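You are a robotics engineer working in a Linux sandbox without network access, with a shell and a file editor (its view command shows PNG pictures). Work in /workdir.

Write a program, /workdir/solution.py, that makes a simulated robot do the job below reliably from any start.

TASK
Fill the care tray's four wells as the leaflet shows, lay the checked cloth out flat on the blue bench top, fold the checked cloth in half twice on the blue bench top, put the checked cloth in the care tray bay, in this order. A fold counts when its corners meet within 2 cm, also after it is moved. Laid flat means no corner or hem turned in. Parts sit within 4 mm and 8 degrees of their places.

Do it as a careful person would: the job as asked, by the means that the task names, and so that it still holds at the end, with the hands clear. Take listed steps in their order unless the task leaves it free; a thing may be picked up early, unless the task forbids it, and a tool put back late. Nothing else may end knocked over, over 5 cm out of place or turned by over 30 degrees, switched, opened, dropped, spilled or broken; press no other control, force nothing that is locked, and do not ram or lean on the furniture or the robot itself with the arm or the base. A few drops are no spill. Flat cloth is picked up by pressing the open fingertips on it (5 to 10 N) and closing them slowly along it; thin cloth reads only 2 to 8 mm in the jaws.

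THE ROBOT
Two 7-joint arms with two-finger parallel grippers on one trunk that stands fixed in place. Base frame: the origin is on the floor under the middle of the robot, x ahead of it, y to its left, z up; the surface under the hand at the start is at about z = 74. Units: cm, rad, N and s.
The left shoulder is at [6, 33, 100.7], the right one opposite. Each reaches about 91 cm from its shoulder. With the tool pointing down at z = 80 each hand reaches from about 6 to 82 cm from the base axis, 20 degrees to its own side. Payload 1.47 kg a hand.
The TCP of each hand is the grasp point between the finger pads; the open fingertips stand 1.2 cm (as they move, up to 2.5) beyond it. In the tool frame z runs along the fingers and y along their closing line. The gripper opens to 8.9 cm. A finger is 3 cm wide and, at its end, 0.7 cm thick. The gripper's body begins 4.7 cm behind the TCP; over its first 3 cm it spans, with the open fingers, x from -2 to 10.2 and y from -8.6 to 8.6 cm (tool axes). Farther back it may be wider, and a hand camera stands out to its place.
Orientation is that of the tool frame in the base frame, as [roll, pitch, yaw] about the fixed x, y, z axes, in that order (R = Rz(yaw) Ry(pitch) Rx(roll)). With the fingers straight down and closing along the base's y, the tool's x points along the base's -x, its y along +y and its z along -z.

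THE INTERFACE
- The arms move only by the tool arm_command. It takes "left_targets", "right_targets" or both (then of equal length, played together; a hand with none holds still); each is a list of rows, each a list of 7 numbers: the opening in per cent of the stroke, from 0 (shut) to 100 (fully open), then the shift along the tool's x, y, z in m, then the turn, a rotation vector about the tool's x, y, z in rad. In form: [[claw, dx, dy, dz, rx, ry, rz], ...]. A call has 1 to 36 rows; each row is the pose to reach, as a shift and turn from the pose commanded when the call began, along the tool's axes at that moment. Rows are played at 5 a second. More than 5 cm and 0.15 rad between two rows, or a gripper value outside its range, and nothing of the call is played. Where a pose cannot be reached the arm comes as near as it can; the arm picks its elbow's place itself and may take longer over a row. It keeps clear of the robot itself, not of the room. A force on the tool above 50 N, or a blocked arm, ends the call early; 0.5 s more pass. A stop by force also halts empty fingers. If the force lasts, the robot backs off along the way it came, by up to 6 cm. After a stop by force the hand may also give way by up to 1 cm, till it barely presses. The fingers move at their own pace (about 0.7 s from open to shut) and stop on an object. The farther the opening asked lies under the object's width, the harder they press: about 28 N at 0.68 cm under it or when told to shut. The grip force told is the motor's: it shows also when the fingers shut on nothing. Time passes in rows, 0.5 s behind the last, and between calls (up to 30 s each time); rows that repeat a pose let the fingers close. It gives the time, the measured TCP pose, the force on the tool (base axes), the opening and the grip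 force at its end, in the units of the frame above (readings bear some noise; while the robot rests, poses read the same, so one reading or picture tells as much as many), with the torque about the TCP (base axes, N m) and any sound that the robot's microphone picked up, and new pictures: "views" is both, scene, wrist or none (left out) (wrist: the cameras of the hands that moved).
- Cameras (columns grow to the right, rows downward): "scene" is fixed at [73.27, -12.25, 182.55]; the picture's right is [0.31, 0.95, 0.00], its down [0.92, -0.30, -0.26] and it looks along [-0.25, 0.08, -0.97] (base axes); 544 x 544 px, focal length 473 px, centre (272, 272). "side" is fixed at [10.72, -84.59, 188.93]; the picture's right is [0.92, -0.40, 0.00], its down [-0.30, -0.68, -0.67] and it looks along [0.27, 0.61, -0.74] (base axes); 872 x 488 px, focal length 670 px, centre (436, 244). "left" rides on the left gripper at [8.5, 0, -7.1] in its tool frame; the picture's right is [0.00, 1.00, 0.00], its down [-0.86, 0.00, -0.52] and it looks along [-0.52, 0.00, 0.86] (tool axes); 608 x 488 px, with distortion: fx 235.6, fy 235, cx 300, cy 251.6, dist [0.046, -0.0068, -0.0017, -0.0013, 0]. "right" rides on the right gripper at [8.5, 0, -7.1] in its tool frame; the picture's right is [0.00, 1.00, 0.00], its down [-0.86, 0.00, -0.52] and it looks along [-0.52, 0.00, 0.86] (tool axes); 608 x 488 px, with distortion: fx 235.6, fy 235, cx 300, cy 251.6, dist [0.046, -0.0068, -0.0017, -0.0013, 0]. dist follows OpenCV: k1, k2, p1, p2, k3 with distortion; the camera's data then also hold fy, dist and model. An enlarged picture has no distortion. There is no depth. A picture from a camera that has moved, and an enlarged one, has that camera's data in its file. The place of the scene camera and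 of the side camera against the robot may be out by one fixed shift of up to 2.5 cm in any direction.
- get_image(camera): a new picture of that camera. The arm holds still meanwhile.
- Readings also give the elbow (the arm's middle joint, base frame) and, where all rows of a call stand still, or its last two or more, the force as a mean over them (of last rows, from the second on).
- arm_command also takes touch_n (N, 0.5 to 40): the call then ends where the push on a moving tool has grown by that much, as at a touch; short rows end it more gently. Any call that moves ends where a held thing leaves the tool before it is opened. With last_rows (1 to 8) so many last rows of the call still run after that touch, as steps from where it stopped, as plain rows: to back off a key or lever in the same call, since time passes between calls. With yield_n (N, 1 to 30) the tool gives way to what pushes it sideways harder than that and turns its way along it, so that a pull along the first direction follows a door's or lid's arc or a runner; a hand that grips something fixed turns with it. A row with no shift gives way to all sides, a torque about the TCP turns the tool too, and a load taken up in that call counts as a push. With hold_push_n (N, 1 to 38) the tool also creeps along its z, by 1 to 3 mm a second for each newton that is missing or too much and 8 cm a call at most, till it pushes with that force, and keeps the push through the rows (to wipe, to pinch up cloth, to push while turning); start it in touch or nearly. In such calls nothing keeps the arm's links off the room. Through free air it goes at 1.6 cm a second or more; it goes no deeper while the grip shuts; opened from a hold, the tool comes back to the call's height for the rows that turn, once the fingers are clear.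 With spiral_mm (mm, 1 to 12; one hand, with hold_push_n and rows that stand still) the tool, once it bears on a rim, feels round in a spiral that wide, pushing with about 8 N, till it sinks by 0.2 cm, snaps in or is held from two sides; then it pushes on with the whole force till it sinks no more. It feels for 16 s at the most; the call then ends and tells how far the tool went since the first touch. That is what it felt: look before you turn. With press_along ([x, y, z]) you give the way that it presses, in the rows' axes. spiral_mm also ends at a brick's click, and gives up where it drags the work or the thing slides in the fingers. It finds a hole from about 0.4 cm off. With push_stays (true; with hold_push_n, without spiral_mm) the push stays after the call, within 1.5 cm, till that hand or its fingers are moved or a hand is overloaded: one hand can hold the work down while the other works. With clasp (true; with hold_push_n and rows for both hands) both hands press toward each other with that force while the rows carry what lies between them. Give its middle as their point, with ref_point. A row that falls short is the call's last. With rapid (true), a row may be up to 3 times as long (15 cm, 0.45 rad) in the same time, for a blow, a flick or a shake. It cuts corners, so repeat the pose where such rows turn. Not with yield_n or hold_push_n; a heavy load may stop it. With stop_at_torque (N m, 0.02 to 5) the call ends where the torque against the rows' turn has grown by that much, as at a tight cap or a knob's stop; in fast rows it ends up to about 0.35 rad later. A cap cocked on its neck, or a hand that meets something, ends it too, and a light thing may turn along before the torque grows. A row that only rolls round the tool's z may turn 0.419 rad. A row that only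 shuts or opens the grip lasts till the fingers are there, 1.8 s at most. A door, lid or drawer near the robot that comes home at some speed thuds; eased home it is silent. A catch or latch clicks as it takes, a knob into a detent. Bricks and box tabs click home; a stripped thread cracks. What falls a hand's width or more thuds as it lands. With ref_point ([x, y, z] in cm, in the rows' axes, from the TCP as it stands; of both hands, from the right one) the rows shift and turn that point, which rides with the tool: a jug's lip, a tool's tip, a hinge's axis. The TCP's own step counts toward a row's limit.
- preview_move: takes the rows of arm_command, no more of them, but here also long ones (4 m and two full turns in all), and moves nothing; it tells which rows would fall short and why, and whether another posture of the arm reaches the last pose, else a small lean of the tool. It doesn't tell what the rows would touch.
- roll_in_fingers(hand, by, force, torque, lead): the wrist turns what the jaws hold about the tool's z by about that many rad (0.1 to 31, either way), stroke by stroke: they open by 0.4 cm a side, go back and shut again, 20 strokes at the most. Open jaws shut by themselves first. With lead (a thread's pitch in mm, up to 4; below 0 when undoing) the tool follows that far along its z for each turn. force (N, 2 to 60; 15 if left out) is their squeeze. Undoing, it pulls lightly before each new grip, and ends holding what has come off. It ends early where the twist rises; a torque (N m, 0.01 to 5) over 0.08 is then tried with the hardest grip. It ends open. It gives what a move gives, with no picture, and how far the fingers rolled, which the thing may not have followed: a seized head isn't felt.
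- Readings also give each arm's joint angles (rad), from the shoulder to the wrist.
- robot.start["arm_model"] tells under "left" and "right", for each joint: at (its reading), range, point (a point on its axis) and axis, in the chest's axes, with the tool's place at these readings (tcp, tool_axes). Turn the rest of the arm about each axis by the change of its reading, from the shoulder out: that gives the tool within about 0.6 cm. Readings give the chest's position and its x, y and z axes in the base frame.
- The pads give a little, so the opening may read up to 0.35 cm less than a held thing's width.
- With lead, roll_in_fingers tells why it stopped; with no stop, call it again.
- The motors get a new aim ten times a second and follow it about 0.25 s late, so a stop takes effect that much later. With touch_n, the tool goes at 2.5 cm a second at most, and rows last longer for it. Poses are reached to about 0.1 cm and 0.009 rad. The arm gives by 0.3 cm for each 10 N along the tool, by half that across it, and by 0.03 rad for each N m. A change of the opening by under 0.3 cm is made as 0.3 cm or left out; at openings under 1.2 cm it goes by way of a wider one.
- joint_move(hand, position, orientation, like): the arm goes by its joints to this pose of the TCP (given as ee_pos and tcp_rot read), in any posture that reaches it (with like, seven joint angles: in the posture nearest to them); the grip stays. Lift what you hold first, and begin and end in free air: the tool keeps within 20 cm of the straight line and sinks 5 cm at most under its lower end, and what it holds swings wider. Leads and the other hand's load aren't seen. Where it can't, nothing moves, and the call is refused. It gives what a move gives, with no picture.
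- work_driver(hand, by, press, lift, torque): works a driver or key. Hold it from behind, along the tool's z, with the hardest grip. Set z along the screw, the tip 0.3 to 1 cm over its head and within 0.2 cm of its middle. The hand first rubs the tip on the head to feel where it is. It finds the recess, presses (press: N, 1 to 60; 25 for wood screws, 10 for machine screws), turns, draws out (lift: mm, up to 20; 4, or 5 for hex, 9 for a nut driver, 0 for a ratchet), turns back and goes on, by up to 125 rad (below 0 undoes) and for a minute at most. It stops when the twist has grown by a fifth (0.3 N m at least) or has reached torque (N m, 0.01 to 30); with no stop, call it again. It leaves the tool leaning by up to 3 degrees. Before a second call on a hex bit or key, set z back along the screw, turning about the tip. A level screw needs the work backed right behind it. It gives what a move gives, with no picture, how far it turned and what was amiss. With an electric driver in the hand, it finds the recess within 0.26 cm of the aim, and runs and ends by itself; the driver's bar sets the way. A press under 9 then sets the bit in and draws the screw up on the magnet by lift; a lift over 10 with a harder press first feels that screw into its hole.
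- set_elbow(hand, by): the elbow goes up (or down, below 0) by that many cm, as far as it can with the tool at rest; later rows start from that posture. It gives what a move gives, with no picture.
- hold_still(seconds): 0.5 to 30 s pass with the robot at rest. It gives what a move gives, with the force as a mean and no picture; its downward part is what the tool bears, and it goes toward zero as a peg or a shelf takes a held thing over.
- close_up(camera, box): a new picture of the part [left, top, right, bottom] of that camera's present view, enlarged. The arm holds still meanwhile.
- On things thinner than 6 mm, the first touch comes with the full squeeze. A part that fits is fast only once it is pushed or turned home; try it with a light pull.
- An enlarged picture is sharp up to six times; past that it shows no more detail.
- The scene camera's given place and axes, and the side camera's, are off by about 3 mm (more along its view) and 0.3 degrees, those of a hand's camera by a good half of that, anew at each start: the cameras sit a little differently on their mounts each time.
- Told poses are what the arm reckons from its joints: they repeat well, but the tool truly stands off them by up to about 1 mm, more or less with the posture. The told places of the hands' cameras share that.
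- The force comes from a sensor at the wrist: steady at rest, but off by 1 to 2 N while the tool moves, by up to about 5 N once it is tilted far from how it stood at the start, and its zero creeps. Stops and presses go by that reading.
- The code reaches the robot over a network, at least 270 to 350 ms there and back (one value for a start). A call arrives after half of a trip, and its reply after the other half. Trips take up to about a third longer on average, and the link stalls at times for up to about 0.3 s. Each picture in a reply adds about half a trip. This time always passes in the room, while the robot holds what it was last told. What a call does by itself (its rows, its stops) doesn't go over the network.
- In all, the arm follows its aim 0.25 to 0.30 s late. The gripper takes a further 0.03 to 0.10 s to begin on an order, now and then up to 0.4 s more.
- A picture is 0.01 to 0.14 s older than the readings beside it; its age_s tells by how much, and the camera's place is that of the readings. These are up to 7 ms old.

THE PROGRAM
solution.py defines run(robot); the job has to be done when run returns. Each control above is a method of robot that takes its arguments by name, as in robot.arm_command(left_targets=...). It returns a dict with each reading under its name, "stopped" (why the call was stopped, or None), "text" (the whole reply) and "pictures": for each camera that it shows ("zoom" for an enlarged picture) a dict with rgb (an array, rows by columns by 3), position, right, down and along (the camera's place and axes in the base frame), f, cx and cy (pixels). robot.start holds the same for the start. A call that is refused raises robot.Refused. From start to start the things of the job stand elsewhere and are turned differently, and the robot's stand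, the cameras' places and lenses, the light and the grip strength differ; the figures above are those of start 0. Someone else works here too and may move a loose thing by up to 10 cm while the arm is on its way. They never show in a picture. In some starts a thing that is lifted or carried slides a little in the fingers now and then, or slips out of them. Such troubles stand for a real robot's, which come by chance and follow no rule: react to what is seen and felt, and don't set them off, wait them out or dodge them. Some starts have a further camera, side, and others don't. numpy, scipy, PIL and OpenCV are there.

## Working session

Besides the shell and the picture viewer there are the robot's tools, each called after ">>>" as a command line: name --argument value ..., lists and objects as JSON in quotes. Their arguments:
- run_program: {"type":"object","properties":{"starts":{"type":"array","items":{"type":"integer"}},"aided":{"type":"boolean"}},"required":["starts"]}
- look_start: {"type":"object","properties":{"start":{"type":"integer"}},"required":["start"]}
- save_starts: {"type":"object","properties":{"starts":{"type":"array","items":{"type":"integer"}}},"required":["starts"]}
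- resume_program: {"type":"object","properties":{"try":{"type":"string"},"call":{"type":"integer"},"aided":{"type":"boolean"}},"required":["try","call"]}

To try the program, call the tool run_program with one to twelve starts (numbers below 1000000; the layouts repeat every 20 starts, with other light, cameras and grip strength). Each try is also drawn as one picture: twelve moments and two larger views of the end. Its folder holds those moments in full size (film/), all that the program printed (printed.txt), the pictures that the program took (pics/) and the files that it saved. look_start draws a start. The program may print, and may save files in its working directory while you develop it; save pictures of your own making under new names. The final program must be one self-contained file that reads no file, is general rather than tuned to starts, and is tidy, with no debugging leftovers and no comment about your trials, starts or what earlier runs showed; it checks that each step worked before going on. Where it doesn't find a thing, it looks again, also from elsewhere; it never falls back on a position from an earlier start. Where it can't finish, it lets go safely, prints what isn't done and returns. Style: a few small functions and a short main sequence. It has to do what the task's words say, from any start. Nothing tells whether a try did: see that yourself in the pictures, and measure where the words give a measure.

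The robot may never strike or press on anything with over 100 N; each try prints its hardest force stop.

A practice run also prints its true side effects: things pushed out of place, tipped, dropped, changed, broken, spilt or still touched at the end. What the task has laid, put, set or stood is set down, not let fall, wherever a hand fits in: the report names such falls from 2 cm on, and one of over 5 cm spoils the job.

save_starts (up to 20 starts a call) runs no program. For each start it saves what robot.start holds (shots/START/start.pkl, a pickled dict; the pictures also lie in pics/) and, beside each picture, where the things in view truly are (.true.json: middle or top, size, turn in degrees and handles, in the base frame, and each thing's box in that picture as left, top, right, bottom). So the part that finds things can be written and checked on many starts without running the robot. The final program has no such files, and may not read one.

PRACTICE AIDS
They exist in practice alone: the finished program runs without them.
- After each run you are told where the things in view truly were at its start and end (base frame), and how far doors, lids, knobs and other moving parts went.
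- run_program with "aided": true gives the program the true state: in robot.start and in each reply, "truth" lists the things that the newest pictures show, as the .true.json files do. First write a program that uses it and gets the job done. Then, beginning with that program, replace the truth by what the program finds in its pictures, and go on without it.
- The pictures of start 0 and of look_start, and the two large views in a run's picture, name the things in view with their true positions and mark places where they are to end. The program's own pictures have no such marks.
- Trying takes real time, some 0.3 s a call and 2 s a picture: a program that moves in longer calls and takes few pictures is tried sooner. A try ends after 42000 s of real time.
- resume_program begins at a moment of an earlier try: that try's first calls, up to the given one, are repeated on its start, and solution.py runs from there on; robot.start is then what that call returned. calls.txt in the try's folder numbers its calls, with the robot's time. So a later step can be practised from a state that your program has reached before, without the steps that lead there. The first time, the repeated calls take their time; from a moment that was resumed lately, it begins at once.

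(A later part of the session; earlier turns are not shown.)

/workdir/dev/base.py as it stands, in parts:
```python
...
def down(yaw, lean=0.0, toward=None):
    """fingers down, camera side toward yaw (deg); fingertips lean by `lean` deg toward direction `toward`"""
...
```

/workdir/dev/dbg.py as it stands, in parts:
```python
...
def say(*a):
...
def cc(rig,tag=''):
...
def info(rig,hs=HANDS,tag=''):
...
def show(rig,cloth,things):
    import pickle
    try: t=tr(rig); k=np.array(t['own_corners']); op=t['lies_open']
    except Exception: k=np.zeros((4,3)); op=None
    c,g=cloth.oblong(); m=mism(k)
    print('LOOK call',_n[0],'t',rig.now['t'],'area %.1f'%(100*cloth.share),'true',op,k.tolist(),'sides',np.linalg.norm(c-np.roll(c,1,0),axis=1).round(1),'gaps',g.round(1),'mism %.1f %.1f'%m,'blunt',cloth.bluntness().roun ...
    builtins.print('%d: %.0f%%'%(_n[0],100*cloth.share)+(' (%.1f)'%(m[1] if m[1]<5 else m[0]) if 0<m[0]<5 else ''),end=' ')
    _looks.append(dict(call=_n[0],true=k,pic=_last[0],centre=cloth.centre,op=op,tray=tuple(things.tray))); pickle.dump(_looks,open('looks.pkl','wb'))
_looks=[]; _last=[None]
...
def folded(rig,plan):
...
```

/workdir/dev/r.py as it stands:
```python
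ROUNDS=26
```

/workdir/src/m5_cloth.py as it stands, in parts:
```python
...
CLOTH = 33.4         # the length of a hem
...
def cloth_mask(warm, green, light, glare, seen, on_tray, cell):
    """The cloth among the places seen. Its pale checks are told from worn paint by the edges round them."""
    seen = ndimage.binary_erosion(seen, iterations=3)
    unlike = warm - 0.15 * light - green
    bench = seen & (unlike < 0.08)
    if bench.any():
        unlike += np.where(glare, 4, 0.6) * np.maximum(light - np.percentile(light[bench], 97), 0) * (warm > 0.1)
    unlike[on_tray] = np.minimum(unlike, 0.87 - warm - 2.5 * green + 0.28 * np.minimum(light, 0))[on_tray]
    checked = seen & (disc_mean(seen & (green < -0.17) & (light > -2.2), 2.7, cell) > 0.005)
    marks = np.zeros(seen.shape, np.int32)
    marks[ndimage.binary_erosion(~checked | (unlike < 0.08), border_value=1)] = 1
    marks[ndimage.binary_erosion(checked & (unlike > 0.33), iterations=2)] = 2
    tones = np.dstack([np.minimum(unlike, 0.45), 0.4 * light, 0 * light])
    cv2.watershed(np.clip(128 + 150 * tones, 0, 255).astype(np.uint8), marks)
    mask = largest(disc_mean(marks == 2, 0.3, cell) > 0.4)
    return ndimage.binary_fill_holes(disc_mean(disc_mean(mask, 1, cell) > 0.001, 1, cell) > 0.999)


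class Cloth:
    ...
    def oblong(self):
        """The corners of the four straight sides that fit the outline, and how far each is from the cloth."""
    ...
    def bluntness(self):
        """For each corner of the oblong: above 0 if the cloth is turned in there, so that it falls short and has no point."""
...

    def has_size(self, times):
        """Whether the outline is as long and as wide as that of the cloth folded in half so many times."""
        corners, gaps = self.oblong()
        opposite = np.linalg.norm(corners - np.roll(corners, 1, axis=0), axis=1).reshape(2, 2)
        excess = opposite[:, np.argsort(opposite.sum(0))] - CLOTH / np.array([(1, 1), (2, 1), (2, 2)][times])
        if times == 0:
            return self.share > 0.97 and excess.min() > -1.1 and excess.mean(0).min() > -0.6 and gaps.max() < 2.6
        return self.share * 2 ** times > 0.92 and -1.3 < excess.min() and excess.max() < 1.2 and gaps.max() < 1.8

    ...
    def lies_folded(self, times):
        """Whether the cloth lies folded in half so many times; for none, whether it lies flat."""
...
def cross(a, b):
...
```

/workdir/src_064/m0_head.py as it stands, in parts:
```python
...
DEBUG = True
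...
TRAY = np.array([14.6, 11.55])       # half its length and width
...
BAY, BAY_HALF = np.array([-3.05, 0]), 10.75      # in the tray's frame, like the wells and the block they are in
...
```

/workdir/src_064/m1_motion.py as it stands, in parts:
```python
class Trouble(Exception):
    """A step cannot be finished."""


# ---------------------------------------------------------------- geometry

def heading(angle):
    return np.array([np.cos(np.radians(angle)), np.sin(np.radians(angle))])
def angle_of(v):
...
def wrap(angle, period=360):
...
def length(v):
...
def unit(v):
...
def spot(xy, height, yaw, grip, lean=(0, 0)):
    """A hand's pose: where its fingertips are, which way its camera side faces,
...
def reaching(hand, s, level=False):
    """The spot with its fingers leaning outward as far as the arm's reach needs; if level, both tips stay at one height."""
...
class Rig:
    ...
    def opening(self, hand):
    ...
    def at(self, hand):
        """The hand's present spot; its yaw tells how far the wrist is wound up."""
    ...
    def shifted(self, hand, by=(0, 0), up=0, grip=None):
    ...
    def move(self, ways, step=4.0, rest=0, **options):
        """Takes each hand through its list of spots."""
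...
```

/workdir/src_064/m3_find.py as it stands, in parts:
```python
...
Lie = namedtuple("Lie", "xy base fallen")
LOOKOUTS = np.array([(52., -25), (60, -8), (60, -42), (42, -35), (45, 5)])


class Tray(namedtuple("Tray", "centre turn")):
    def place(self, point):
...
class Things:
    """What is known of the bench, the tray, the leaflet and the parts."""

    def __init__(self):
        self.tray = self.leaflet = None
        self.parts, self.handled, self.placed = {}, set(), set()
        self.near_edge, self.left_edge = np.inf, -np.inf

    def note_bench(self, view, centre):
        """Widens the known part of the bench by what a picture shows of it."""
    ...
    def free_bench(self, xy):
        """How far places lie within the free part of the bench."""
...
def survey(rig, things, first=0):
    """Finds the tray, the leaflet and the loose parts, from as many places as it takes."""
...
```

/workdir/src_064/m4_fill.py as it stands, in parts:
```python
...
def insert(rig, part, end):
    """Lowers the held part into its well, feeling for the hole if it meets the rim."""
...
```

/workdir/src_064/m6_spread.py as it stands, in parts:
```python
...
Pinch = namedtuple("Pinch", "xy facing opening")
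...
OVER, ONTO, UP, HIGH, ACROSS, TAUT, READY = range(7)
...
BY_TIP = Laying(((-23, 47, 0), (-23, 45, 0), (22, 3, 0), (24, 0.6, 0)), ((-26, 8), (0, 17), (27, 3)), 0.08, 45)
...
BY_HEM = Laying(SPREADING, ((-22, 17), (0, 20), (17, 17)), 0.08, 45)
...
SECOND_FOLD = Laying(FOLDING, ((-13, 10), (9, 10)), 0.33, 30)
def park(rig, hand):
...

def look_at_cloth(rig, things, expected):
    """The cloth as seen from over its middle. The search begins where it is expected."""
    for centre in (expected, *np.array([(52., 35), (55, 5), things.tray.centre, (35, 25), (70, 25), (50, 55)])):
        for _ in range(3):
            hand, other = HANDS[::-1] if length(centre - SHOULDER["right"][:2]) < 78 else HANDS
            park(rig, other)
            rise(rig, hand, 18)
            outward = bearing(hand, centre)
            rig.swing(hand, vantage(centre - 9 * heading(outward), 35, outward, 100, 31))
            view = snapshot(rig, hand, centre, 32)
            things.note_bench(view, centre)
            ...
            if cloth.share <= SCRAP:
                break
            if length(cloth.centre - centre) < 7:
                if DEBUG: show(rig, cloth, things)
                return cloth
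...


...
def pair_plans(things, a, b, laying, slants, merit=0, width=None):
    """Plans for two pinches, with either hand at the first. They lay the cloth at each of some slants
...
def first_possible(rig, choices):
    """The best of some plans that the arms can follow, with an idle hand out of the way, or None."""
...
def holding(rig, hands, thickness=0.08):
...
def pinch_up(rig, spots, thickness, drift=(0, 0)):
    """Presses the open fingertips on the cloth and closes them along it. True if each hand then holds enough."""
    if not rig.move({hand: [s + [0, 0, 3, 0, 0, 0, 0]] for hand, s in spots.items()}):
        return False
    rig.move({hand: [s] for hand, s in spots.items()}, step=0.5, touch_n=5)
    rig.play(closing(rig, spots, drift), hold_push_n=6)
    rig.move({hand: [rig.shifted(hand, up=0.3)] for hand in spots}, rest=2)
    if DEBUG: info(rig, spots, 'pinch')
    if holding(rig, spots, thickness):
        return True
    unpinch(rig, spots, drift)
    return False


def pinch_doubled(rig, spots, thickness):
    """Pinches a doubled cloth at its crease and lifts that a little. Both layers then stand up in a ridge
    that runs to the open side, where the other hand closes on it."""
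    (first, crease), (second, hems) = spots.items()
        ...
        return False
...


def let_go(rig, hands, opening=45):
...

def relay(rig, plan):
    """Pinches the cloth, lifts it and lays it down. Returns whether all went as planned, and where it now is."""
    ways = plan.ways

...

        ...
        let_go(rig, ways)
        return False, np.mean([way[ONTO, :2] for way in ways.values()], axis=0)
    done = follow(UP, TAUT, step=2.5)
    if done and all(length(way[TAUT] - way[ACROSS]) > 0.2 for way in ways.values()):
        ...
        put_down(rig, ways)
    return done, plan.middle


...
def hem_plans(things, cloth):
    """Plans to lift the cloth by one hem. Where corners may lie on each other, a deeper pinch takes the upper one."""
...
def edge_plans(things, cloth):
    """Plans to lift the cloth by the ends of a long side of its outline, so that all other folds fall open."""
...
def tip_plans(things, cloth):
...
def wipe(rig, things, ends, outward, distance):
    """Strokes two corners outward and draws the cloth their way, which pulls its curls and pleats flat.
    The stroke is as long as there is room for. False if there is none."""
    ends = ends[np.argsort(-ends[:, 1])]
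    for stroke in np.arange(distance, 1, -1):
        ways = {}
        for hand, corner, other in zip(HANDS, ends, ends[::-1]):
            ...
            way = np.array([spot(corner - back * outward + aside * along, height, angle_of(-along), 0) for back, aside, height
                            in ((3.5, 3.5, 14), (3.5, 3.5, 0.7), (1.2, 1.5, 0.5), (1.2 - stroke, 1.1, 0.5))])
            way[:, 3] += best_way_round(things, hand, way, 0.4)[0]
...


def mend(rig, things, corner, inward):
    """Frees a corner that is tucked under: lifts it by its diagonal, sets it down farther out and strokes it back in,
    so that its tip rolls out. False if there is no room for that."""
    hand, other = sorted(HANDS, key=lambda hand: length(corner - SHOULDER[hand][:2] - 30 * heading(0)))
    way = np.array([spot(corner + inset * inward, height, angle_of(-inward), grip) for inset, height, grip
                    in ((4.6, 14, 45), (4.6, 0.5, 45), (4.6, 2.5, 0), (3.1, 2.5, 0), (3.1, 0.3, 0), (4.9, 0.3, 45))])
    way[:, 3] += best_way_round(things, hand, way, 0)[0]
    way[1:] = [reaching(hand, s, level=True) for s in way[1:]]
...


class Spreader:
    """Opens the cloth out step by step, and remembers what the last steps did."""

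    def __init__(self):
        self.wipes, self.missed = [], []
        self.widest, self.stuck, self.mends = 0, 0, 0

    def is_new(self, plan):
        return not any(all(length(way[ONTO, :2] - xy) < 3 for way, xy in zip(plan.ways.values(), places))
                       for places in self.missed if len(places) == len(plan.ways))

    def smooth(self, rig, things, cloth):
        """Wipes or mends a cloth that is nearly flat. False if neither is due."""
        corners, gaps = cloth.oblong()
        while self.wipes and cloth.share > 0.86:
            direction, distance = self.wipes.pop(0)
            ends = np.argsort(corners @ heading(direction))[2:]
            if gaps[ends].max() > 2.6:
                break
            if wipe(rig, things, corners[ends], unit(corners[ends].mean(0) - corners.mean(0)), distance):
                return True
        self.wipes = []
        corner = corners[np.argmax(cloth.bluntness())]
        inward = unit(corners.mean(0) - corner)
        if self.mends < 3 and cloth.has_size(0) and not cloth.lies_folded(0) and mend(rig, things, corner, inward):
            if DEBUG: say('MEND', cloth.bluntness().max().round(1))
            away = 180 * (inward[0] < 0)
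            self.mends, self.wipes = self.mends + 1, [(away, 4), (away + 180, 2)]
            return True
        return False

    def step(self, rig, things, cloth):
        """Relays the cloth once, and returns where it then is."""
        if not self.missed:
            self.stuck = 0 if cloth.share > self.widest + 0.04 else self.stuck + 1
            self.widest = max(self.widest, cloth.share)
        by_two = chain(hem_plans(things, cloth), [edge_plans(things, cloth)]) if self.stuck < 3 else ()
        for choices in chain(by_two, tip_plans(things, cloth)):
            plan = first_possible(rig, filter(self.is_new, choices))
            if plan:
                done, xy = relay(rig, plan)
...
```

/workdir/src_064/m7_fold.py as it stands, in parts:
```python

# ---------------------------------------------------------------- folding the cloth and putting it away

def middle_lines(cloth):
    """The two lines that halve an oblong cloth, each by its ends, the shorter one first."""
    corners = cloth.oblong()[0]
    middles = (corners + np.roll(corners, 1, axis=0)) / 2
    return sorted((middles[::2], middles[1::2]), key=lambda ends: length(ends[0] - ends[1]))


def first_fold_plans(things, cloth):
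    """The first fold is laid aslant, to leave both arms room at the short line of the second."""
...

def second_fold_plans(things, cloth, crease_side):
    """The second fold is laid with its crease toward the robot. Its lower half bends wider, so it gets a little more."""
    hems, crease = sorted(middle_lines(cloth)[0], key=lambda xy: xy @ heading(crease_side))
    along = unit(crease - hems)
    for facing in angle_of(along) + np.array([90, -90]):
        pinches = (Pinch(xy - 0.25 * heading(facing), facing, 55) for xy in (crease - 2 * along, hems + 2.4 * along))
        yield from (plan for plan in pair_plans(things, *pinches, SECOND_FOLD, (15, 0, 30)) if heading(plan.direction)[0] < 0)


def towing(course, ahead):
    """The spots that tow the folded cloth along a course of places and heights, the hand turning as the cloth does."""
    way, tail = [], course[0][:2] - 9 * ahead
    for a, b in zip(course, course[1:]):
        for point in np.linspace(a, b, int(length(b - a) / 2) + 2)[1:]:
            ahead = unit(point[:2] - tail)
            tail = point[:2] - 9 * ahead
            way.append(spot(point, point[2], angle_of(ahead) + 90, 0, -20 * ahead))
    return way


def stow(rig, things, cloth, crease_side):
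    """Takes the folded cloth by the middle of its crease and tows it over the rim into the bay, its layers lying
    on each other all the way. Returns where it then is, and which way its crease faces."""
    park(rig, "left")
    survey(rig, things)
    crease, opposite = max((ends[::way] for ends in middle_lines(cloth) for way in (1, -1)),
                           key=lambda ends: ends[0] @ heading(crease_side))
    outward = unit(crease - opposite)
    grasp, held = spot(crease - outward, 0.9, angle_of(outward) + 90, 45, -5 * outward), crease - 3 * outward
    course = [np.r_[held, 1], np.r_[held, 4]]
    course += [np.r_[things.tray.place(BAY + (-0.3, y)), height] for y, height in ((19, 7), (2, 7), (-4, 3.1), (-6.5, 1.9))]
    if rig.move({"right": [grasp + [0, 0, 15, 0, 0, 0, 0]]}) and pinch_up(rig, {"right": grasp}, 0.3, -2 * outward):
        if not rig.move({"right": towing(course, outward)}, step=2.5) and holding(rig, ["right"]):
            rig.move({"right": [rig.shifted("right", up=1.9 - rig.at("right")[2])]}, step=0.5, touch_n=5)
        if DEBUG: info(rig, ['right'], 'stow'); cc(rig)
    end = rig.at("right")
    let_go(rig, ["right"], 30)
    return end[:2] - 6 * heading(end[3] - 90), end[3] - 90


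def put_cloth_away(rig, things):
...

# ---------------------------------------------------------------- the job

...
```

View /workdir/view/a.png

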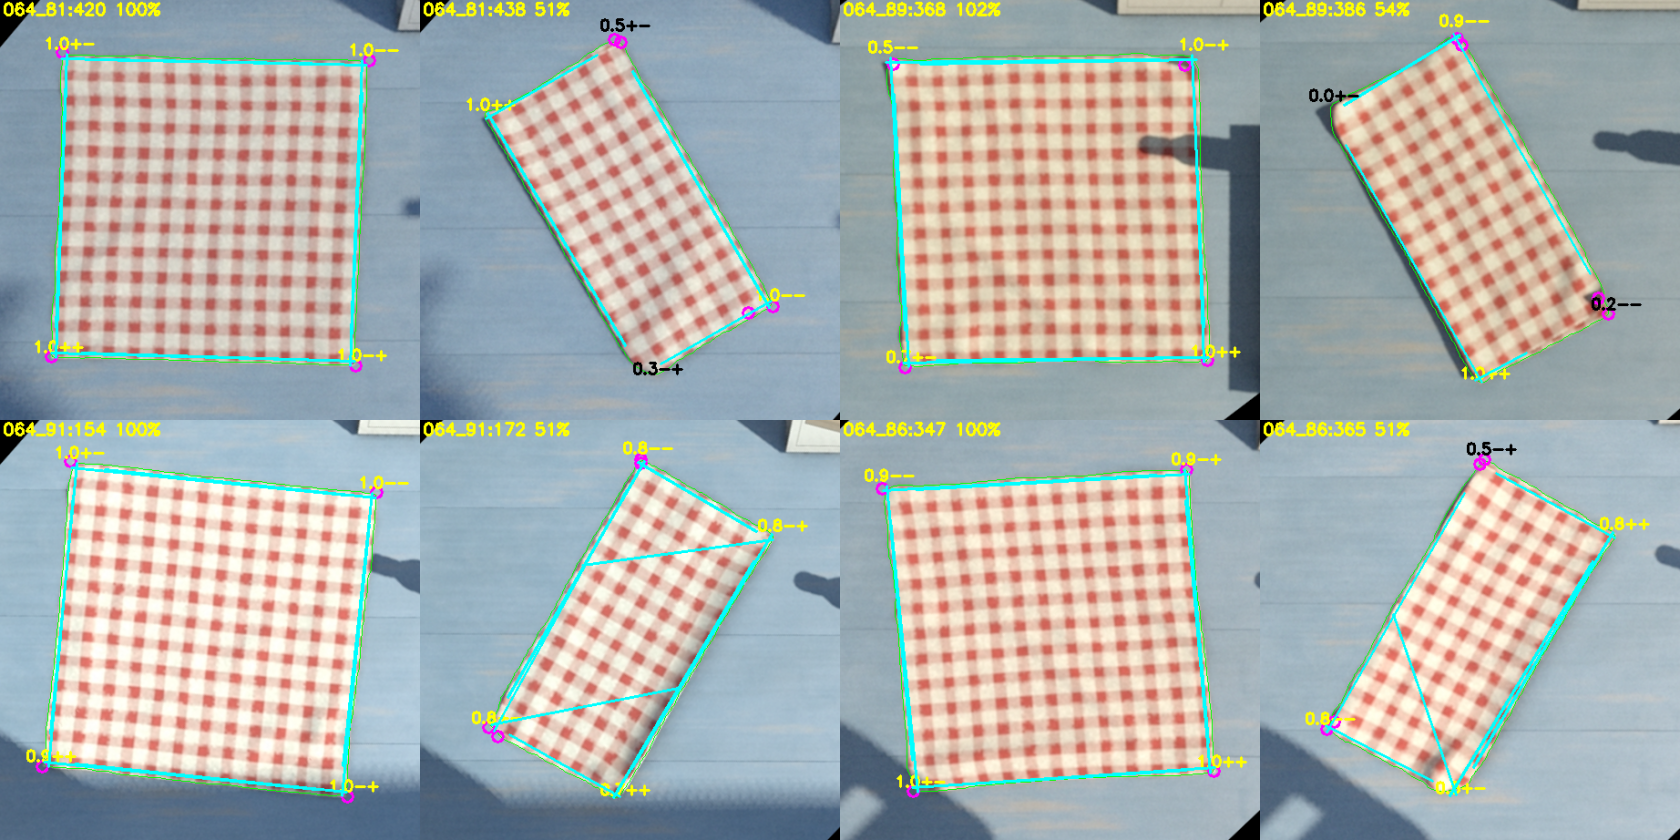

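```bash
cd /workdir && python3 - <<'E'
import re
def sub(f,a,b,n=1):
    s=open(f).read(); assert s.count(a)>=1,(f,a); open(f,'w').write(s.replace(a,b) if n==0 else s.replace(a,b,n))
sub('src/m0_head.py','''    """A step cannot be finished."""
''','''    """A step cannot be finished."""


class Undone(Exception):
    """The cloth has to be spread out again."""
''')
sub('src/m3_find.py','''        self.near_edge, self.left_edge = np.inf, -np.inf
''','''        self.near_edge, self.left_edge = np.inf, -np.inf
        self.cloth = CLOTH_LOOKOUTS[0]
''')
sub('src/m3_find.py','"""What is known of the bench, the tray, the leaflet and the parts."""','"""What is known of the bench, the tray, the leaflet, the parts and the cloth\'s place."""')
sub('src/m3_find.py','''(42, -35), (45, 5)])
''','''(42, -35), (45, 5)])
CLOTH_LOOKOUTS = np.array([(52., 35), (55, 5), (42, -30), (35, 25), (70, 25), (50, 55)])
''')
f='src/m5_cloth.py'
sub(f,'''    unlike[on_tray] = np.minimum(unlike, 0.87 - warm - 2.5 * green + 0.28 * np.minimum(light, 0))[on_tray]
''','''    unlike_wood = np.minimum(0.87 - warm - 2.5 * green + 0.28 * np.minimum(light, 0), 0.8 * (light + warm / 2 - green / 3 + 1.35))
    unlike[on_tray] = np.minimum(unlike, unlike_wood)[on_tray]
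''')
sub(f,'''    def has_size(self, times):
        """Whether the outline is as long and as wide as that of the cloth folded in half so many times."""
''','''    def has_size(self, times, leeway=1.0):
        """Whether the outline is as long and as wide as that of the cloth folded in half so many times."""
''')
sub(f,'gaps.max() < 2.6\n        return self.share * 2 ** times > 0.92 and -1.3 < excess.min() and excess.max() < 1.2 and gaps.max() < 1.8',
 'gaps.max() < 4.2\n        return (self.share * 2 ** times > 1 - 0.08 * leeway and -1.3 * leeway < excess.min()\n                and excess.max() < 1.4 * leeway and gaps.max() < 1.8 * leeway)')
f='src/m6_spread.py'
sub(f,'''def look_at_cloth(rig, things, expected):
    """The cloth as seen from over its middle. The search begins where it is expected."""
    for centre in (expected, *np.array([(52., 35), (55, 5), things.tray.centre, (35, 25), (70, 25), (50, 55)])):
''','''def look_at_cloth(rig, things):
    """The cloth as seen from over its middle. The search begins where it is expected."""
    for centre in (things.cloth, *CLOTH_LOOKOUTS):
''')
sub(f,'''            if length(cloth.centre - centre) < 7:
                if DEBUG''','''            things.cloth = cloth.centre
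            if length(cloth.centre - centre) < 7:
                if DEBUG''')
sub(f,'''    that runs to the open side, where the other hand closes on it."""''','''    that runs to the open side, where the other hand closes on it. A ridge that jams in the jaws is smoothed out again."""''')
sub(f,'''    if holding(rig, spots, thickness):
        return True
    rig.move({hand: [spot(s[:2], 0.5''','''    if holding(rig, spots, thickness) and not holding(rig, [second], 1.05):
        return True
    rig.move({hand: [spot(s[:2], 0.5''')
sub(f,'''def relay(rig, plan):
    """Pinches the cloth, lifts it and lays it down. Returns whether all went as planned, and where it now is."""''','''def relay(rig, things, plan):
    """Pinches the cloth, lifts it and lays it down. True if all went as planned."""''')
sub(f,'''        return False, np.mean([way[ONTO, :2] for way in ways.values()], axis=0)
''','''        return False
    things.cloth = plan.middle
''')
sub(f,'    return done, plan.middle\n','    return done\n')
sub(f,'''    ends = ends[np.argsort(-ends[:, 1])]
''','''    ends = ends[np.argsort(-ends[:, 1])]
    wider = 0.4 + np.clip((CLOTH - length(ends[0] - ends[1])) / 2 - 0.2, 0, 2)
''')
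sub(f,'(1.2 - stroke, 1.1, 0.5))])','(1.2 - stroke, 1.5 - wider, 0.5))])')
sub(f,'''def mend(rig, things, corner, inward):
    """Frees a corner that is tucked under: lifts''','''def mend(rig, things, corner, inward, gap):
    """Frees a corner that is tucked under by so much: lifts''')
sub(f,'''    way = np.array([spot(corner + inset * inward, height, angle_of(-inward), grip) for inset, height, grip
                    in ((4.6, 14, 45), (4.6, 0.5, 45), (4.6, 2.5, 0), (3.1, 2.5, 0), (3.1, 0.3, 0), (4.9, 0.3, 45))])
''','''    deep = 2 * max(gap - 1.3, 0)
    way = np.array([spot(corner + (inset + deep) * inward, height, angle_of(-inward), grip) for inset, height, grip in (
        (4.6, 14, 45), (4.6, 0.5, 45), (4.6, 2.5 + deep, 0), (3.1 - deep, 2.5 + deep, 0), (3.1, 0.3, 0), (4.9, 0.3, 45))])
''')
s=open(f).read(); s=s[:s.index('class Spreader:')]+'''class Spreader:
    """Opens the cloth out step by step, and remembers what the last steps did."""

    def __init__(self):
        self.wipes, self.missed, self.held = [], [], []
        self.widest, self.stuck, self.mends = 0, 0, 0

    def is_new(self, plan):
        """False for a plan that pinches where pinches have just failed, or the side that was last held in vain."""
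        tried = [(places, 3) for places in self.missed] + [(self.held, 10)] * (self.stuck > 0)
        return not any(all(length(way[ONTO, :2] - places[hand]) < reach for hand, way in plan.ways.items())
                       for places, reach in tried if set(places) == set(plan.ways))

    def smooth(self, rig, things, cloth):
        """Wipes or mends a cloth that is nearly flat. False if neither is due."""
        corners, gaps = cloth.oblong()
        while self.wipes and cloth.share > 0.86:
            direction, distance = self.wipes.pop(0)
            ends = np.argsort(corners @ heading(direction))[2:]
            if gaps[ends].max() > 2.6:
                break
            if wipe(rig, things, corners[ends], unit(corners[ends].mean(0) - corners.mean(0)), distance):
                return True
        self.wipes = []
        worst = np.argmax(cloth.bluntness())
        inward = unit(corners.mean(0) - corners[worst])
        if (self.mends < 3 and cloth.has_size(0) and not cloth.lies_folded(0)
                and mend(rig, things, corners[worst], inward, gaps[worst])):
            if DEBUG: say('MEND', gaps[worst].round(1))
            away = 180 * (inward[0] < 0)
            self.mends, self.wipes = self.mends + 1, [(away, 4), (away + 180, 2)]
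            return True
        return False

    def lift(self, rig, things, cloth):
        """Relays the cloth once: by two hands while that opens it wider, else by one."""
        if not self.missed:
            self.stuck = 0 if cloth.share > self.widest + 0.04 else self.stuck + 1
            self.widest = max(self.widest, cloth.share)
        by_two = chain(hem_plans(things, cloth), [edge_plans(things, cloth)]) if self.stuck < 3 else ()
        for choices in chain(by_two, tip_plans(things, cloth)):
            plan = first_possible(rig, filter(self.is_new, choices))
            if plan:
                done = relay(rig, things, plan)
                if DEBUG: say(('TIP' if len(plan.ways) == 1 else 'HEM' if plan.laying is BY_HEM else 'EDGE') + ('' if done else ' FAILED'), plan.direction)
                self.widest, self.mends = self.widest * (plan.laying is not BY_TIP), 0
                if done and plan.laying is not BY_TIP:
                    self.wipes = [(plan.direction + 180, 6), (plan.direction, 2)]
                    self.held = {hand: way[-1, :2] for hand, way in plan.ways.items()}
                self.missed = [] if done else self.missed[-2:] + [{hand: way[ONTO, :2] for hand, way in plan.ways.items()}]
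                return
        if DEBUG: say('NOPLAN')
        self.missed, self.held, self.stuck = [], {}, 0
        survey(rig, things)
'''
s=s.replace("self.wipes, self.missed, self.held = [], [], []","self.wipes, self.missed, self.held = [], [], {}")
open(f,'w').write(s)
f='src/m7_fold.py'
s=open(f).read()
a=s.index('def second_fold_plans'); b=s.index('# ---------------------------------------------------------------- the job')
s=s[:a]+'''def second_fold_plans(things, cloth, crease_side):
    """The second fold is laid with its crease toward the robot."""
    hems, crease = sorted(middle_lines(cloth)[0], key=lambda xy: xy @ heading(crease_side))
    along = unit(crease - hems)
    for facing in angle_of(along) + np.array([90, -90]):
        pinches = (Pinch(xy, facing, 55) for xy in (crease - 2 * along, hems + 2.4 * along))
        yield from (plan for plan in pair_plans(things, *pinches, SECOND_FOLD, (15, 0, 30)) if heading(plan.direction)[0] < 0)


def spread(rig, things):
    """Works on the cloth till it lies flat where it can be folded, and returns it."""
    spreader = Spreader()
    for _ in range(30):
        cloth = look_at_cloth(rig, things)
        if not spreader.smooth(rig, things, cloth):
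            if cloth.lies_folded(0) and first_possible(rig, first_fold_plans(things, cloth)):
                return cloth
            spreader.lift(rig, things, cloth)
    raise Undone("the cloth does not lie flat")


def fold(rig, things, cloth, crease_side=None):
    """Lifts the cloth by its middle line, so that its halves hang together, and lays it down.
    Returns it and which way its new crease faces."""
    first = crease_side is None
    for _ in range(4):
        plan = first_possible(rig, first_fold_plans(things, cloth) if first else second_fold_plans(things, cloth, crease_side))
        if not plan:
            break
        done = relay(rig, things, plan)
        if DEBUG: say('FOLD%d' % (2 - first) + ('' if done else ' FAILED'), plan.direction); folded(rig, plan)
        cloth = look_at_cloth(rig, things)
        if done and (cloth.lies_folded(1) if first else cloth.has_size(2, leeway=2.5)):
            return cloth, plan.direction
        if not cloth.lies_folded(0 if first else 1):
            break
    raise Undone("the cloth is not folded")


def draw_over_rim(rig, things, cloth, crease_side, way):
    """Hangs the folded cloth up by the middle of its crease and draws it over the tray's left wall, out of the bay
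    or into it. Each layer hangs free at the wall, so that they all come to lie taut and their corners meet.
    Returns the cloth and which way its crease then faces."""
    crease, opposite = max((ends[::order] for ends in middle_lines(cloth) for order in (1, -1)),
                           key=lambda ends: ends[0] @ heading(crease_side))
    outward = unit(crease - opposite)
    crease = cloth.outline[np.argmin(np.linalg.norm(cloth.outline - crease - 3 * outward, axis=1))] @ outward * outward + (
        crease - crease @ outward * outward)
    park(rig, "left")
    if things.tray.distance(cloth.centre) > 0:
        survey(rig, things)
    yaw = things.tray.turn + wrap(angle_of(outward) + 90 - things.tray.turn, 180)
    grasp = reaching("right", spot(crease - 0.8 * outward, 0.9, yaw, 54, -5 * outward), level=True)
    if rig.move({"right": [grasp + [0, 0, 15, 0, 0, 0, 0]]}) and pinch_up(rig, {"right": grasp}, 0.3, -2.4 * outward):
        ahead = way * heading(things.tray.turn + 90)
        course = [spot(crease - 3.2 * outward, 4, yaw, 0), spot(crease - 7 * outward, 19, yaw, 0)]
        course += [spot(things.tray.place(LEFT_WALL) + past * ahead, height, things.tray.turn, 0, -lead * ahead)
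                   for past, height, lead in OVER_THE_RIM]
        done = rig.move({"right": course[:3]}, step=2.5, rest=2)
        if DEBUG: cc(rig, 'hang'); info(rig, ['right'])
        if not (done and rig.move({"right": course[3:]}, step=2.5)) and holding(rig, ["right"]):
            rig.move({"right": course[-3:]}, step=0.5, touch_n=5)
        things.cloth, crease_side = rig.at("right")[:2] - 6 * ahead, angle_of(ahead)
        if DEBUG: say('OUT' if way > 0 else 'IN', rig.opening('right'))
    elif DEBUG: say('SCOOP FAILED')
    let_go(rig, ["right"], 30)
    return look_at_cloth(rig, things), crease_side


def stow(rig, things, cloth, crease_side):
    """Squares the folded cloth up on the bench, and then lays it in the bay."""
    squared = False
    for _ in range(8):
        cloth, crease_side = draw_over_rim(rig, things, cloth, crease_side, -1 if squared else 1)
        neat = cloth.lies_folded(2) and abs(wrap(crease_side - things.tray.turn)) == 90
        if neat and squared and things.tray.distance(cloth.outline, BAY, BAY_HALF).max() < 0.3:
            return
        if not cloth.has_size(2, leeway=2.5):
            break
        squared = neat and things.free_bench(cloth.outline).min() > -0.5
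    raise Undone("the cloth does not lie folded in the bay")


def put_cloth_away(rig, things):
    for _ in range(4):
        try:
            cloth = spread(rig, things)
            cloth, crease_side = fold(rig, things, cloth)
            cloth, crease_side = fold(rig, things, cloth, crease_side)
            return stow(rig, things, cloth, crease_side)
        except Undone as undone:
            lack = undone
            if DEBUG: say('UNDONE')
    raise Trouble(lack)


'''+s[b:]
s=s.replace('''putting it away

def middle''','''putting it away

# The fingertips' course over the middle of the tray's left wall: how far past it, how high, and how far the wrist leads.
LEFT_WALL = (BAY[0] - 0.3, TRAY[1] + 0.3)
OVER_THE_RIM = ((-8.2, 19, 0), (-8.2, 15.5, 0), (1.8, 7, 20), (9.2, 7, 20), (15.2, 3.1, 20), (17.7, 1.9, 20))


def middle''')
open(f,'w').write(s)
E
python3 dev/look1.py 5 370 064_91:208 064_85:266 064_80:248 064_82:248 064_83:278 064_87:241 $(for s in 64 68 72 74 77; do grep -A8 "^STOW" runs/054_start$s/log.txt | grep -m1 -oE "LOOK call [0-9]+" | sed "s/LOOK call /054_$s:/"; done)
```

```text
Traceback (most recent call last):
  File "<stdin>", line 4, in <module>
  File "<stdin>", line 3, in sub
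AssertionError: ('src/m0_head.py', '    """A step cannot be finished."""\n')
```

View /workdir/view/a.png

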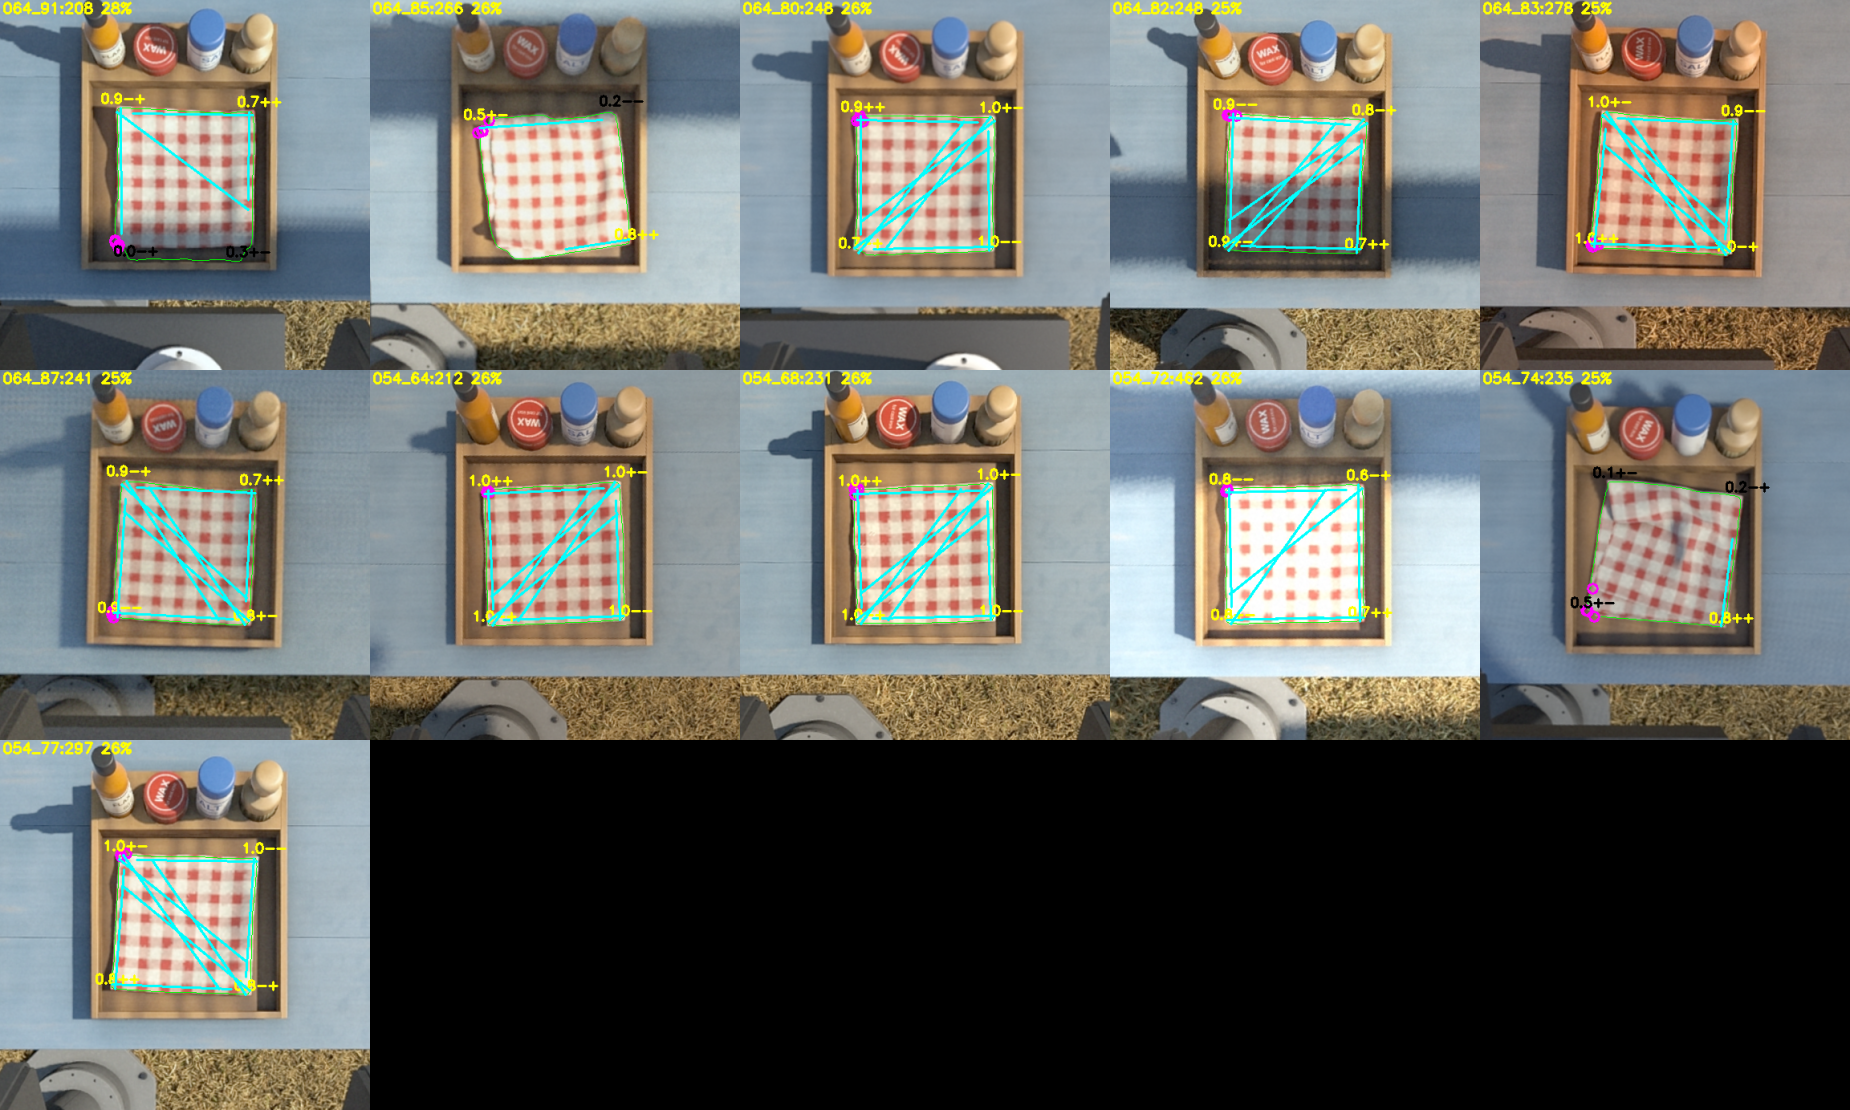

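```bash
cd /workdir && cat > dev/ed.py <<'E'
def sub(f,a,b,n=1):
    s=open(f).read(); assert s.count(a)>=1,(f,a); open(f,'w').write(s.replace(a,b) if n==0 else s.replace(a,b,n))
E
grep -n "class Trouble" src/*; python3 - <<'E'
import sys; sys.path.insert(0,'dev')
from ed import sub
sub('src/m1_motion.py','''    """A step cannot be finished."""
''','''    """A step cannot be finished."""


class Undone(Exception):
    """The cloth has to be spread out again."""
''')
sub('src/m3_find.py','''        self.near_edge, self.left_edge = np.inf, -np.inf
''','''        self.near_edge, self.left_edge = np.inf, -np.inf
        self.cloth = CLOTH_LOOKOUTS[0]
''')
sub('src/m3_find.py','"""What is known of the bench, the tray, the leaflet and the parts."""','"""What is known of the bench, the tray, the leaflet, the parts and the cloth\'s place."""')
sub('src/m3_find.py','''(42, -35), (45, 5)])
''','''(42, -35), (45, 5)])
CLOTH_LOOKOUTS = np.array([(52., 35), (55, 5), (42, -30), (35, 25), (70, 25), (50, 55)])
''')
f='src/m5_cloth.py'
sub(f,'''    unlike[on_tray] = np.minimum(unlike, 0.87 - warm - 2.5 * green + 0.28 * np.minimum(light, 0))[on_tray]
''','''    unlike_wood = np.minimum(0.87 - warm - 2.5 * green + 0.28 * np.minimum(light, 0), 0.8 * (light + warm / 2 - green / 3 + 1.35))
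    unlike[on_tray] = np.minimum(unlike, unlike_wood)[on_tray]
''')
sub(f,'''    def has_size(self, times):
''','''    def has_size(self, times, leeway=1.0):
''')
sub(f,'gaps.max() < 2.6\n        return self.share * 2 ** times > 0.92 and -1.3 < excess.min() and excess.max() < 1.2 and gaps.max() < 1.8',
 'gaps.max() < 4.2\n        return (self.share * 2 ** times > 1 - 0.08 * leeway and -1.3 * leeway < excess.min()\n                and excess.max() < 1.4 * leeway and gaps.max() < 1.8 * leeway)')
f='src/m6_spread.py'
sub(f,'''def look_at_cloth(rig, things, expected):
    """The cloth as seen from over its middle. The search begins where it is expected."""
    for centre in (expected, *np.array([(52., 35), (55, 5), things.tray.centre, (35, 25), (70, 25), (50, 55)])):
''','''def look_at_cloth(rig, things):
    """The cloth as seen from over its middle. The search begins where it is expected."""
    for centre in (things.cloth, *CLOTH_LOOKOUTS):
''')
sub(f,'''            if length(cloth.centre - centre) < 7:
                if DEBUG''','''            things.cloth = cloth.centre
            if length(cloth.centre - centre) < 7:
                if DEBUG''')
sub(f,'''    that runs to the open side, where the other hand closes on it."""''','''    that runs to the open side, where the other hand closes on it. A ridge that jams the jaws is smoothed out again."""''')
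sub(f,'''    if holding(rig, spots, thickness):
        return True
    rig.move({hand: [spot(s[:2], 0.5''','''    if holding(rig, spots, thickness) and not holding(rig, [second], 1.05):
        return True
    rig.move({hand: [spot(s[:2], 0.5''')
sub(f,'''def relay(rig, plan):
    """Pinches the cloth, lifts it and lays it down. Returns whether all went as planned, and where it now is."""''','''def relay(rig, things, plan):
    """Pinches the cloth, lifts it and lays it down. True if all went as planned."""''')
sub(f,'''        return False, np.mean([way[ONTO, :2] for way in ways.values()], axis=0)
''','''        return False
    things.cloth = plan.middle
''')
sub(f,'    return done, plan.middle\n','    return done\n')
sub(f,'''    ends = ends[np.argsort(-ends[:, 1])]
''','''    ends = ends[np.argsort(-ends[:, 1])]
    wider = 0.4 + np.clip((CLOTH - length(ends[0] - ends[1])) / 2 - 0.2, 0, 2)
''')
sub(f,'(1.2 - stroke, 1.1, 0.5))])','(1.2 - stroke, 1.5 - wider, 0.5))])')
sub(f,'''def mend(rig, things, corner, inward):
    """Frees a corner that is tucked under: lifts it by its diagonal, sets it down farther out and strokes it back in,
    so that its tip''','''def mend(rig, things, corner, inward, gap):
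    """Frees a corner that is tucked under by a gap: lifts it by its diagonal, sets it down farther out and strokes it
    back in, so that its tip''')
sub(f,'''    way = np.array([spot(corner + inset * inward, height, angle_of(-inward), grip) for inset, height, grip
                    in ((4.6, 14, 45), (4.6, 0.5, 45), (4.6, 2.5, 0), (3.1, 2.5, 0), (3.1, 0.3, 0), (4.9, 0.3, 45))])
''','''    deep = 2 * max(gap - 1.3, 0)
    way = np.array([spot(corner + (inset + deep) * inward, height, angle_of(-inward), grip) for inset, height, grip in (
        (4.6, 14, 45), (4.6, 0.5, 45), (4.6, 2.5 + deep, 0), (3.1 - deep, 2.5 + deep, 0), (3.1, 0.3, 0), (4.9, 0.3, 45))])
''')
s=open(f).read(); s=s[:s.index('class Spreader:')]+'''class Spreader:
    """Opens the cloth out step by step, and remembers what the last steps did."""

    def __init__(self):
        self.wipes, self.missed, self.held = [], [], {}
        self.widest, self.stuck, self.mends = 0, 0, 0

    def is_new(self, plan):
        """False for a plan that pinches where pinches have just failed, or the side that was last held in vain."""
        tried = [(places, 3) for places in self.missed] + [(self.held, 10)] * (self.stuck > 0)
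        return not any(all(length(way[ONTO, :2] - places[hand]) < reach for hand, way in plan.ways.items())
                       for places, reach in tried if set(places) == set(plan.ways))

    def smooth(self, rig, things, cloth):
        """Wipes or mends a cloth that is nearly flat. False if neither is due."""
        corners, gaps = cloth.oblong()
        while self.wipes and cloth.share > 0.86:
            direction, distance = self.wipes.pop(0)
            ends = np.argsort(corners @ heading(direction))[2:]
            if gaps[ends].max() > 2.6:
                break
            if wipe(rig, things, corners[ends], unit(corners[ends].mean(0) - corners.mean(0)), distance):
                return True
        self.wipes = []
        worst = np.argmax(cloth.bluntness())
        inward = unit(corners.mean(0) - corners[worst])
        if (self.mends < 3 and cloth.has_size(0) and not cloth.lies_folded(0)
                and mend(rig, things, corners[worst], inward, gaps[worst])):
            if DEBUG: say('MEND', gaps[worst].round(1))
            away = 180 * (inward[0] < 0)
            self.mends, self.wipes = self.mends + 1, [(away, 4), (away + 180, 2)]
            return True
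        return False

    def lift(self, rig, things, cloth):
        """Relays the cloth once: by two hands while that opens it wider, else by one."""
        if not self.missed:
            self.stuck = 0 if cloth.share > self.widest + 0.04 else self.stuck + 1
            self.widest = max(self.widest, cloth.share)
        by_two = chain(hem_plans(things, cloth), [edge_plans(things, cloth)]) if self.stuck < 3 else ()
        for choices in chain(by_two, tip_plans(things, cloth)):
            plan = first_possible(rig, filter(self.is_new, choices))
            if plan:
                done = relay(rig, things, plan)
                if DEBUG: say(('TIP' if len(plan.ways) == 1 else 'HEM' if plan.laying is BY_HEM else 'EDGE') + ('' if done else ' FAILED'), plan.direction)
                self.widest, self.mends = self.widest * (plan.laying is not BY_TIP), 0
                if done and plan.laying is not BY_TIP:
                    self.wipes = [(plan.direction + 180, 6), (plan.direction, 2)]
                    self.held = {hand: way[-1, :2] for hand, way in plan.ways.items()}
                self.missed = [] if done else self.missed[-2:] + [{hand: way[ONTO, :2] for hand, way in plan.ways.items()}]
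                return
        if DEBUG: say('NOPLAN')
        self.missed, self.held, self.stuck = [], {}, 0
        survey(rig, things)
'''
open(f,'w').write(s)
f='src/m7_fold.py'
s=open(f).read()
a=s.index('def second_fold_plans'); b=s.index('# ---------------------------------------------------------------- the job')
s=s[:a]+'''def second_fold_plans(things, cloth, crease_side):
    """The second fold is laid with its crease toward the robot."""
    hems, crease = sorted(middle_lines(cloth)[0], key=lambda xy: xy @ heading(crease_side))
    along = unit(crease - hems)
    for facing in angle_of(along) + np.array([90, -90]):
        pinches = (Pinch(xy, facing, 55) for xy in (crease - 2 * along, hems + 2.4 * along))
        yield from (plan for plan in pair_plans(things, *pinches, SECOND_FOLD, (15, 0, 30)) if heading(plan.direction)[0] < 0)


def spread(rig, things):
    """Works on the cloth till it lies flat where it can be folded, and returns it."""
    spreader = Spreader()
    for _ in range(30):
        cloth = look_at_cloth(rig, things)
        if not spreader.smooth(rig, things, cloth):
            if cloth.lies_folded(0) and first_possible(rig, first_fold_plans(things, cloth)):
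                return cloth
            spreader.lift(rig, things, cloth)
    raise Undone("the cloth does not lie flat")


def fold(rig, things, cloth, crease_side=None):
    """Lifts the cloth by its middle line, so that its halves hang together, and lays it down.
    Returns it and which way its new crease faces."""
    first = crease_side is None
    for _ in range(4):
        plan = first_possible(rig, first_fold_plans(things, cloth) if first else second_fold_plans(things, cloth, crease_side))
        if not plan:
            break
        done = relay(rig, things, plan)
        if DEBUG: say('FOLD%d' % (2 - first) + ('' if done else ' FAILED'), plan.direction); folded(rig, plan)
        cloth = look_at_cloth(rig, things)
        if done and (cloth.lies_folded(1) if first else cloth.has_size(2, leeway=2.5)):
            return cloth, plan.direction
        if not cloth.lies_folded(0 if first else 1):
            break
    raise Undone("the cloth is not folded")


def scoop(rig, things, cloth, crease_side):
    """Closes the right hand on the middle of the crease, with one finger beyond it, and lifts the cloth till it hangs."""
    crease, opposite = max((ends[::order] for ends in middle_lines(cloth) for order in (1, -1)),
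                           key=lambda ends: ends[0] @ heading(crease_side))
    outward = unit(crease - opposite)
    crease = crease + outward * max((xy - crease) @ outward for xy in cloth.outline if abs(cross(xy - crease, outward)) < 2)
    beyond = np.clip(abs(things.tray.distance(crease, BAY, BAY_HALF)) - 1.2, 0.3, 1.6)
    yaw = things.tray.turn + wrap(angle_of(outward) + 90 - things.tray.turn, 180)
    grasp = spot(crease + (beyond - 2.4) * outward, 0.9, yaw, 54, -5 * outward)
    lifting = [spot(crease - 3.2 * outward, 4, yaw, 0), spot(crease - 7 * outward, 19, yaw, 0)]
    return (rig.move({"right": [grasp + [0, 0, 15, 0, 0, 0, 0]]})
            and pinch_up(rig, {"right": reaching("right", grasp, level=True)}, 0.3, -2.4 * outward)
            and rig.move({"right": lifting}, step=2.5))


def draw_over_rim(rig, things, cloth, crease_side, way):
    """Draws the folded cloth over the tray's left wall, out of the bay (1) or into it (-1). Each layer hangs free at
    the wall, so that they all come to lie taut and their corners meet. Returns which way the crease then faces, or None."""
    park(rig, "left")
    if things.tray.distance(cloth.centre) > 0:
        survey(rig, things)
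    ahead = way * heading(things.tray.turn + 90)
    course = [spot(things.tray.place(LEFT_WALL) + past * ahead, height, things.tray.turn, 0, -lead * ahead)
              for past, height, lead in OVER_THE_RIM]
    done = scoop(rig, things, cloth, crease_side) and rig.move({"right": course[:1]}, step=2.5, rest=2)
    if DEBUG: cc(rig, 'hang'); info(rig, ['right'])
    done = done and rig.move({"right": course[1:]}, step=2.5) and holding(rig, ["right"])
    if done:
        things.cloth = course[-1][:2] - 6 * ahead
    elif 0.08 < rig.opening("right") < 1.5:
        rig.move({"right": [rig.shifted("right", up=1.9 - rig.at("right")[2])]}, step=0.5, touch_n=5)
    if DEBUG: say(('OUT' if way > 0 else 'IN') + ('' if done else ' FAILED'), rig.opening('right'))
    let_go(rig, ["right"], 30)
    return angle_of(ahead) if done else None


def stow(rig, things, cloth, crease_side):
    """Squares the folded cloth up on the bench, and then lays it in the bay."""
    squared = False
    for _ in range(7):
        laid = draw_over_rim(rig, things, cloth, crease_side, -1 if squared else 1)
        cloth = look_at_cloth(rig, things)
        if not cloth.has_size(2, leeway=2.5):
            break
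        if laid is not None:
            crease_side, neat = laid, cloth.lies_folded(2)
            if squared and neat and things.tray.distance(cloth.outline, BAY, BAY_HALF).max() < 0.3:
                return
            squared = neat and things.free_bench(cloth.outline).min() > -0.5
    raise Undone("the cloth does not lie folded in the bay")


def put_cloth_away(rig, things):
    for attempts_left in (3, 2, 1, 0):
        try:
            cloth = spread(rig, things)
            cloth, crease_side = fold(rig, things, cloth)
            cloth, crease_side = fold(rig, things, cloth, crease_side)
            return stow(rig, things, cloth, crease_side)
        except Undone as undone:
            if DEBUG: say('UNDONE')
            if not attempts_left:
                raise Trouble(undone)


'''+s[b:]
s=s.replace('''putting it away

def middle''','''putting it away

# The fingertips' course over the middle of the tray's left wall: how far past it, how high, and how far the wrist leads.
LEFT_WALL = (BAY[0] - 0.3, TRAY[1] + 0.3)
OVER_THE_RIM = ((-8.2, 19, 0), (-8.2, 15.5, 0), (1.8, 7, 20), (9.2, 7, 20), (15.2, 3.1, 20), (17.7, 1.9, 20))


def middle''')
open(f,'w').write(s)
sub('dev/dbg.py',"    _looks.append(","    if len(_looks)>=ROUNDS: raise Trouble('debug cap')\n    _looks.append(")
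E
echo "ROUNDS=40" > dev/r.py
python3 dev/look1.py 6 300 064_91:208 064_85:266 064_80:248 064_82:248 064_83:278 064_87:241 054_64:212 054_68:231 054_72:462 054_74:235 054_77:297
```

```text
src/m1_motion.py:3:class Trouble(Exception):
```

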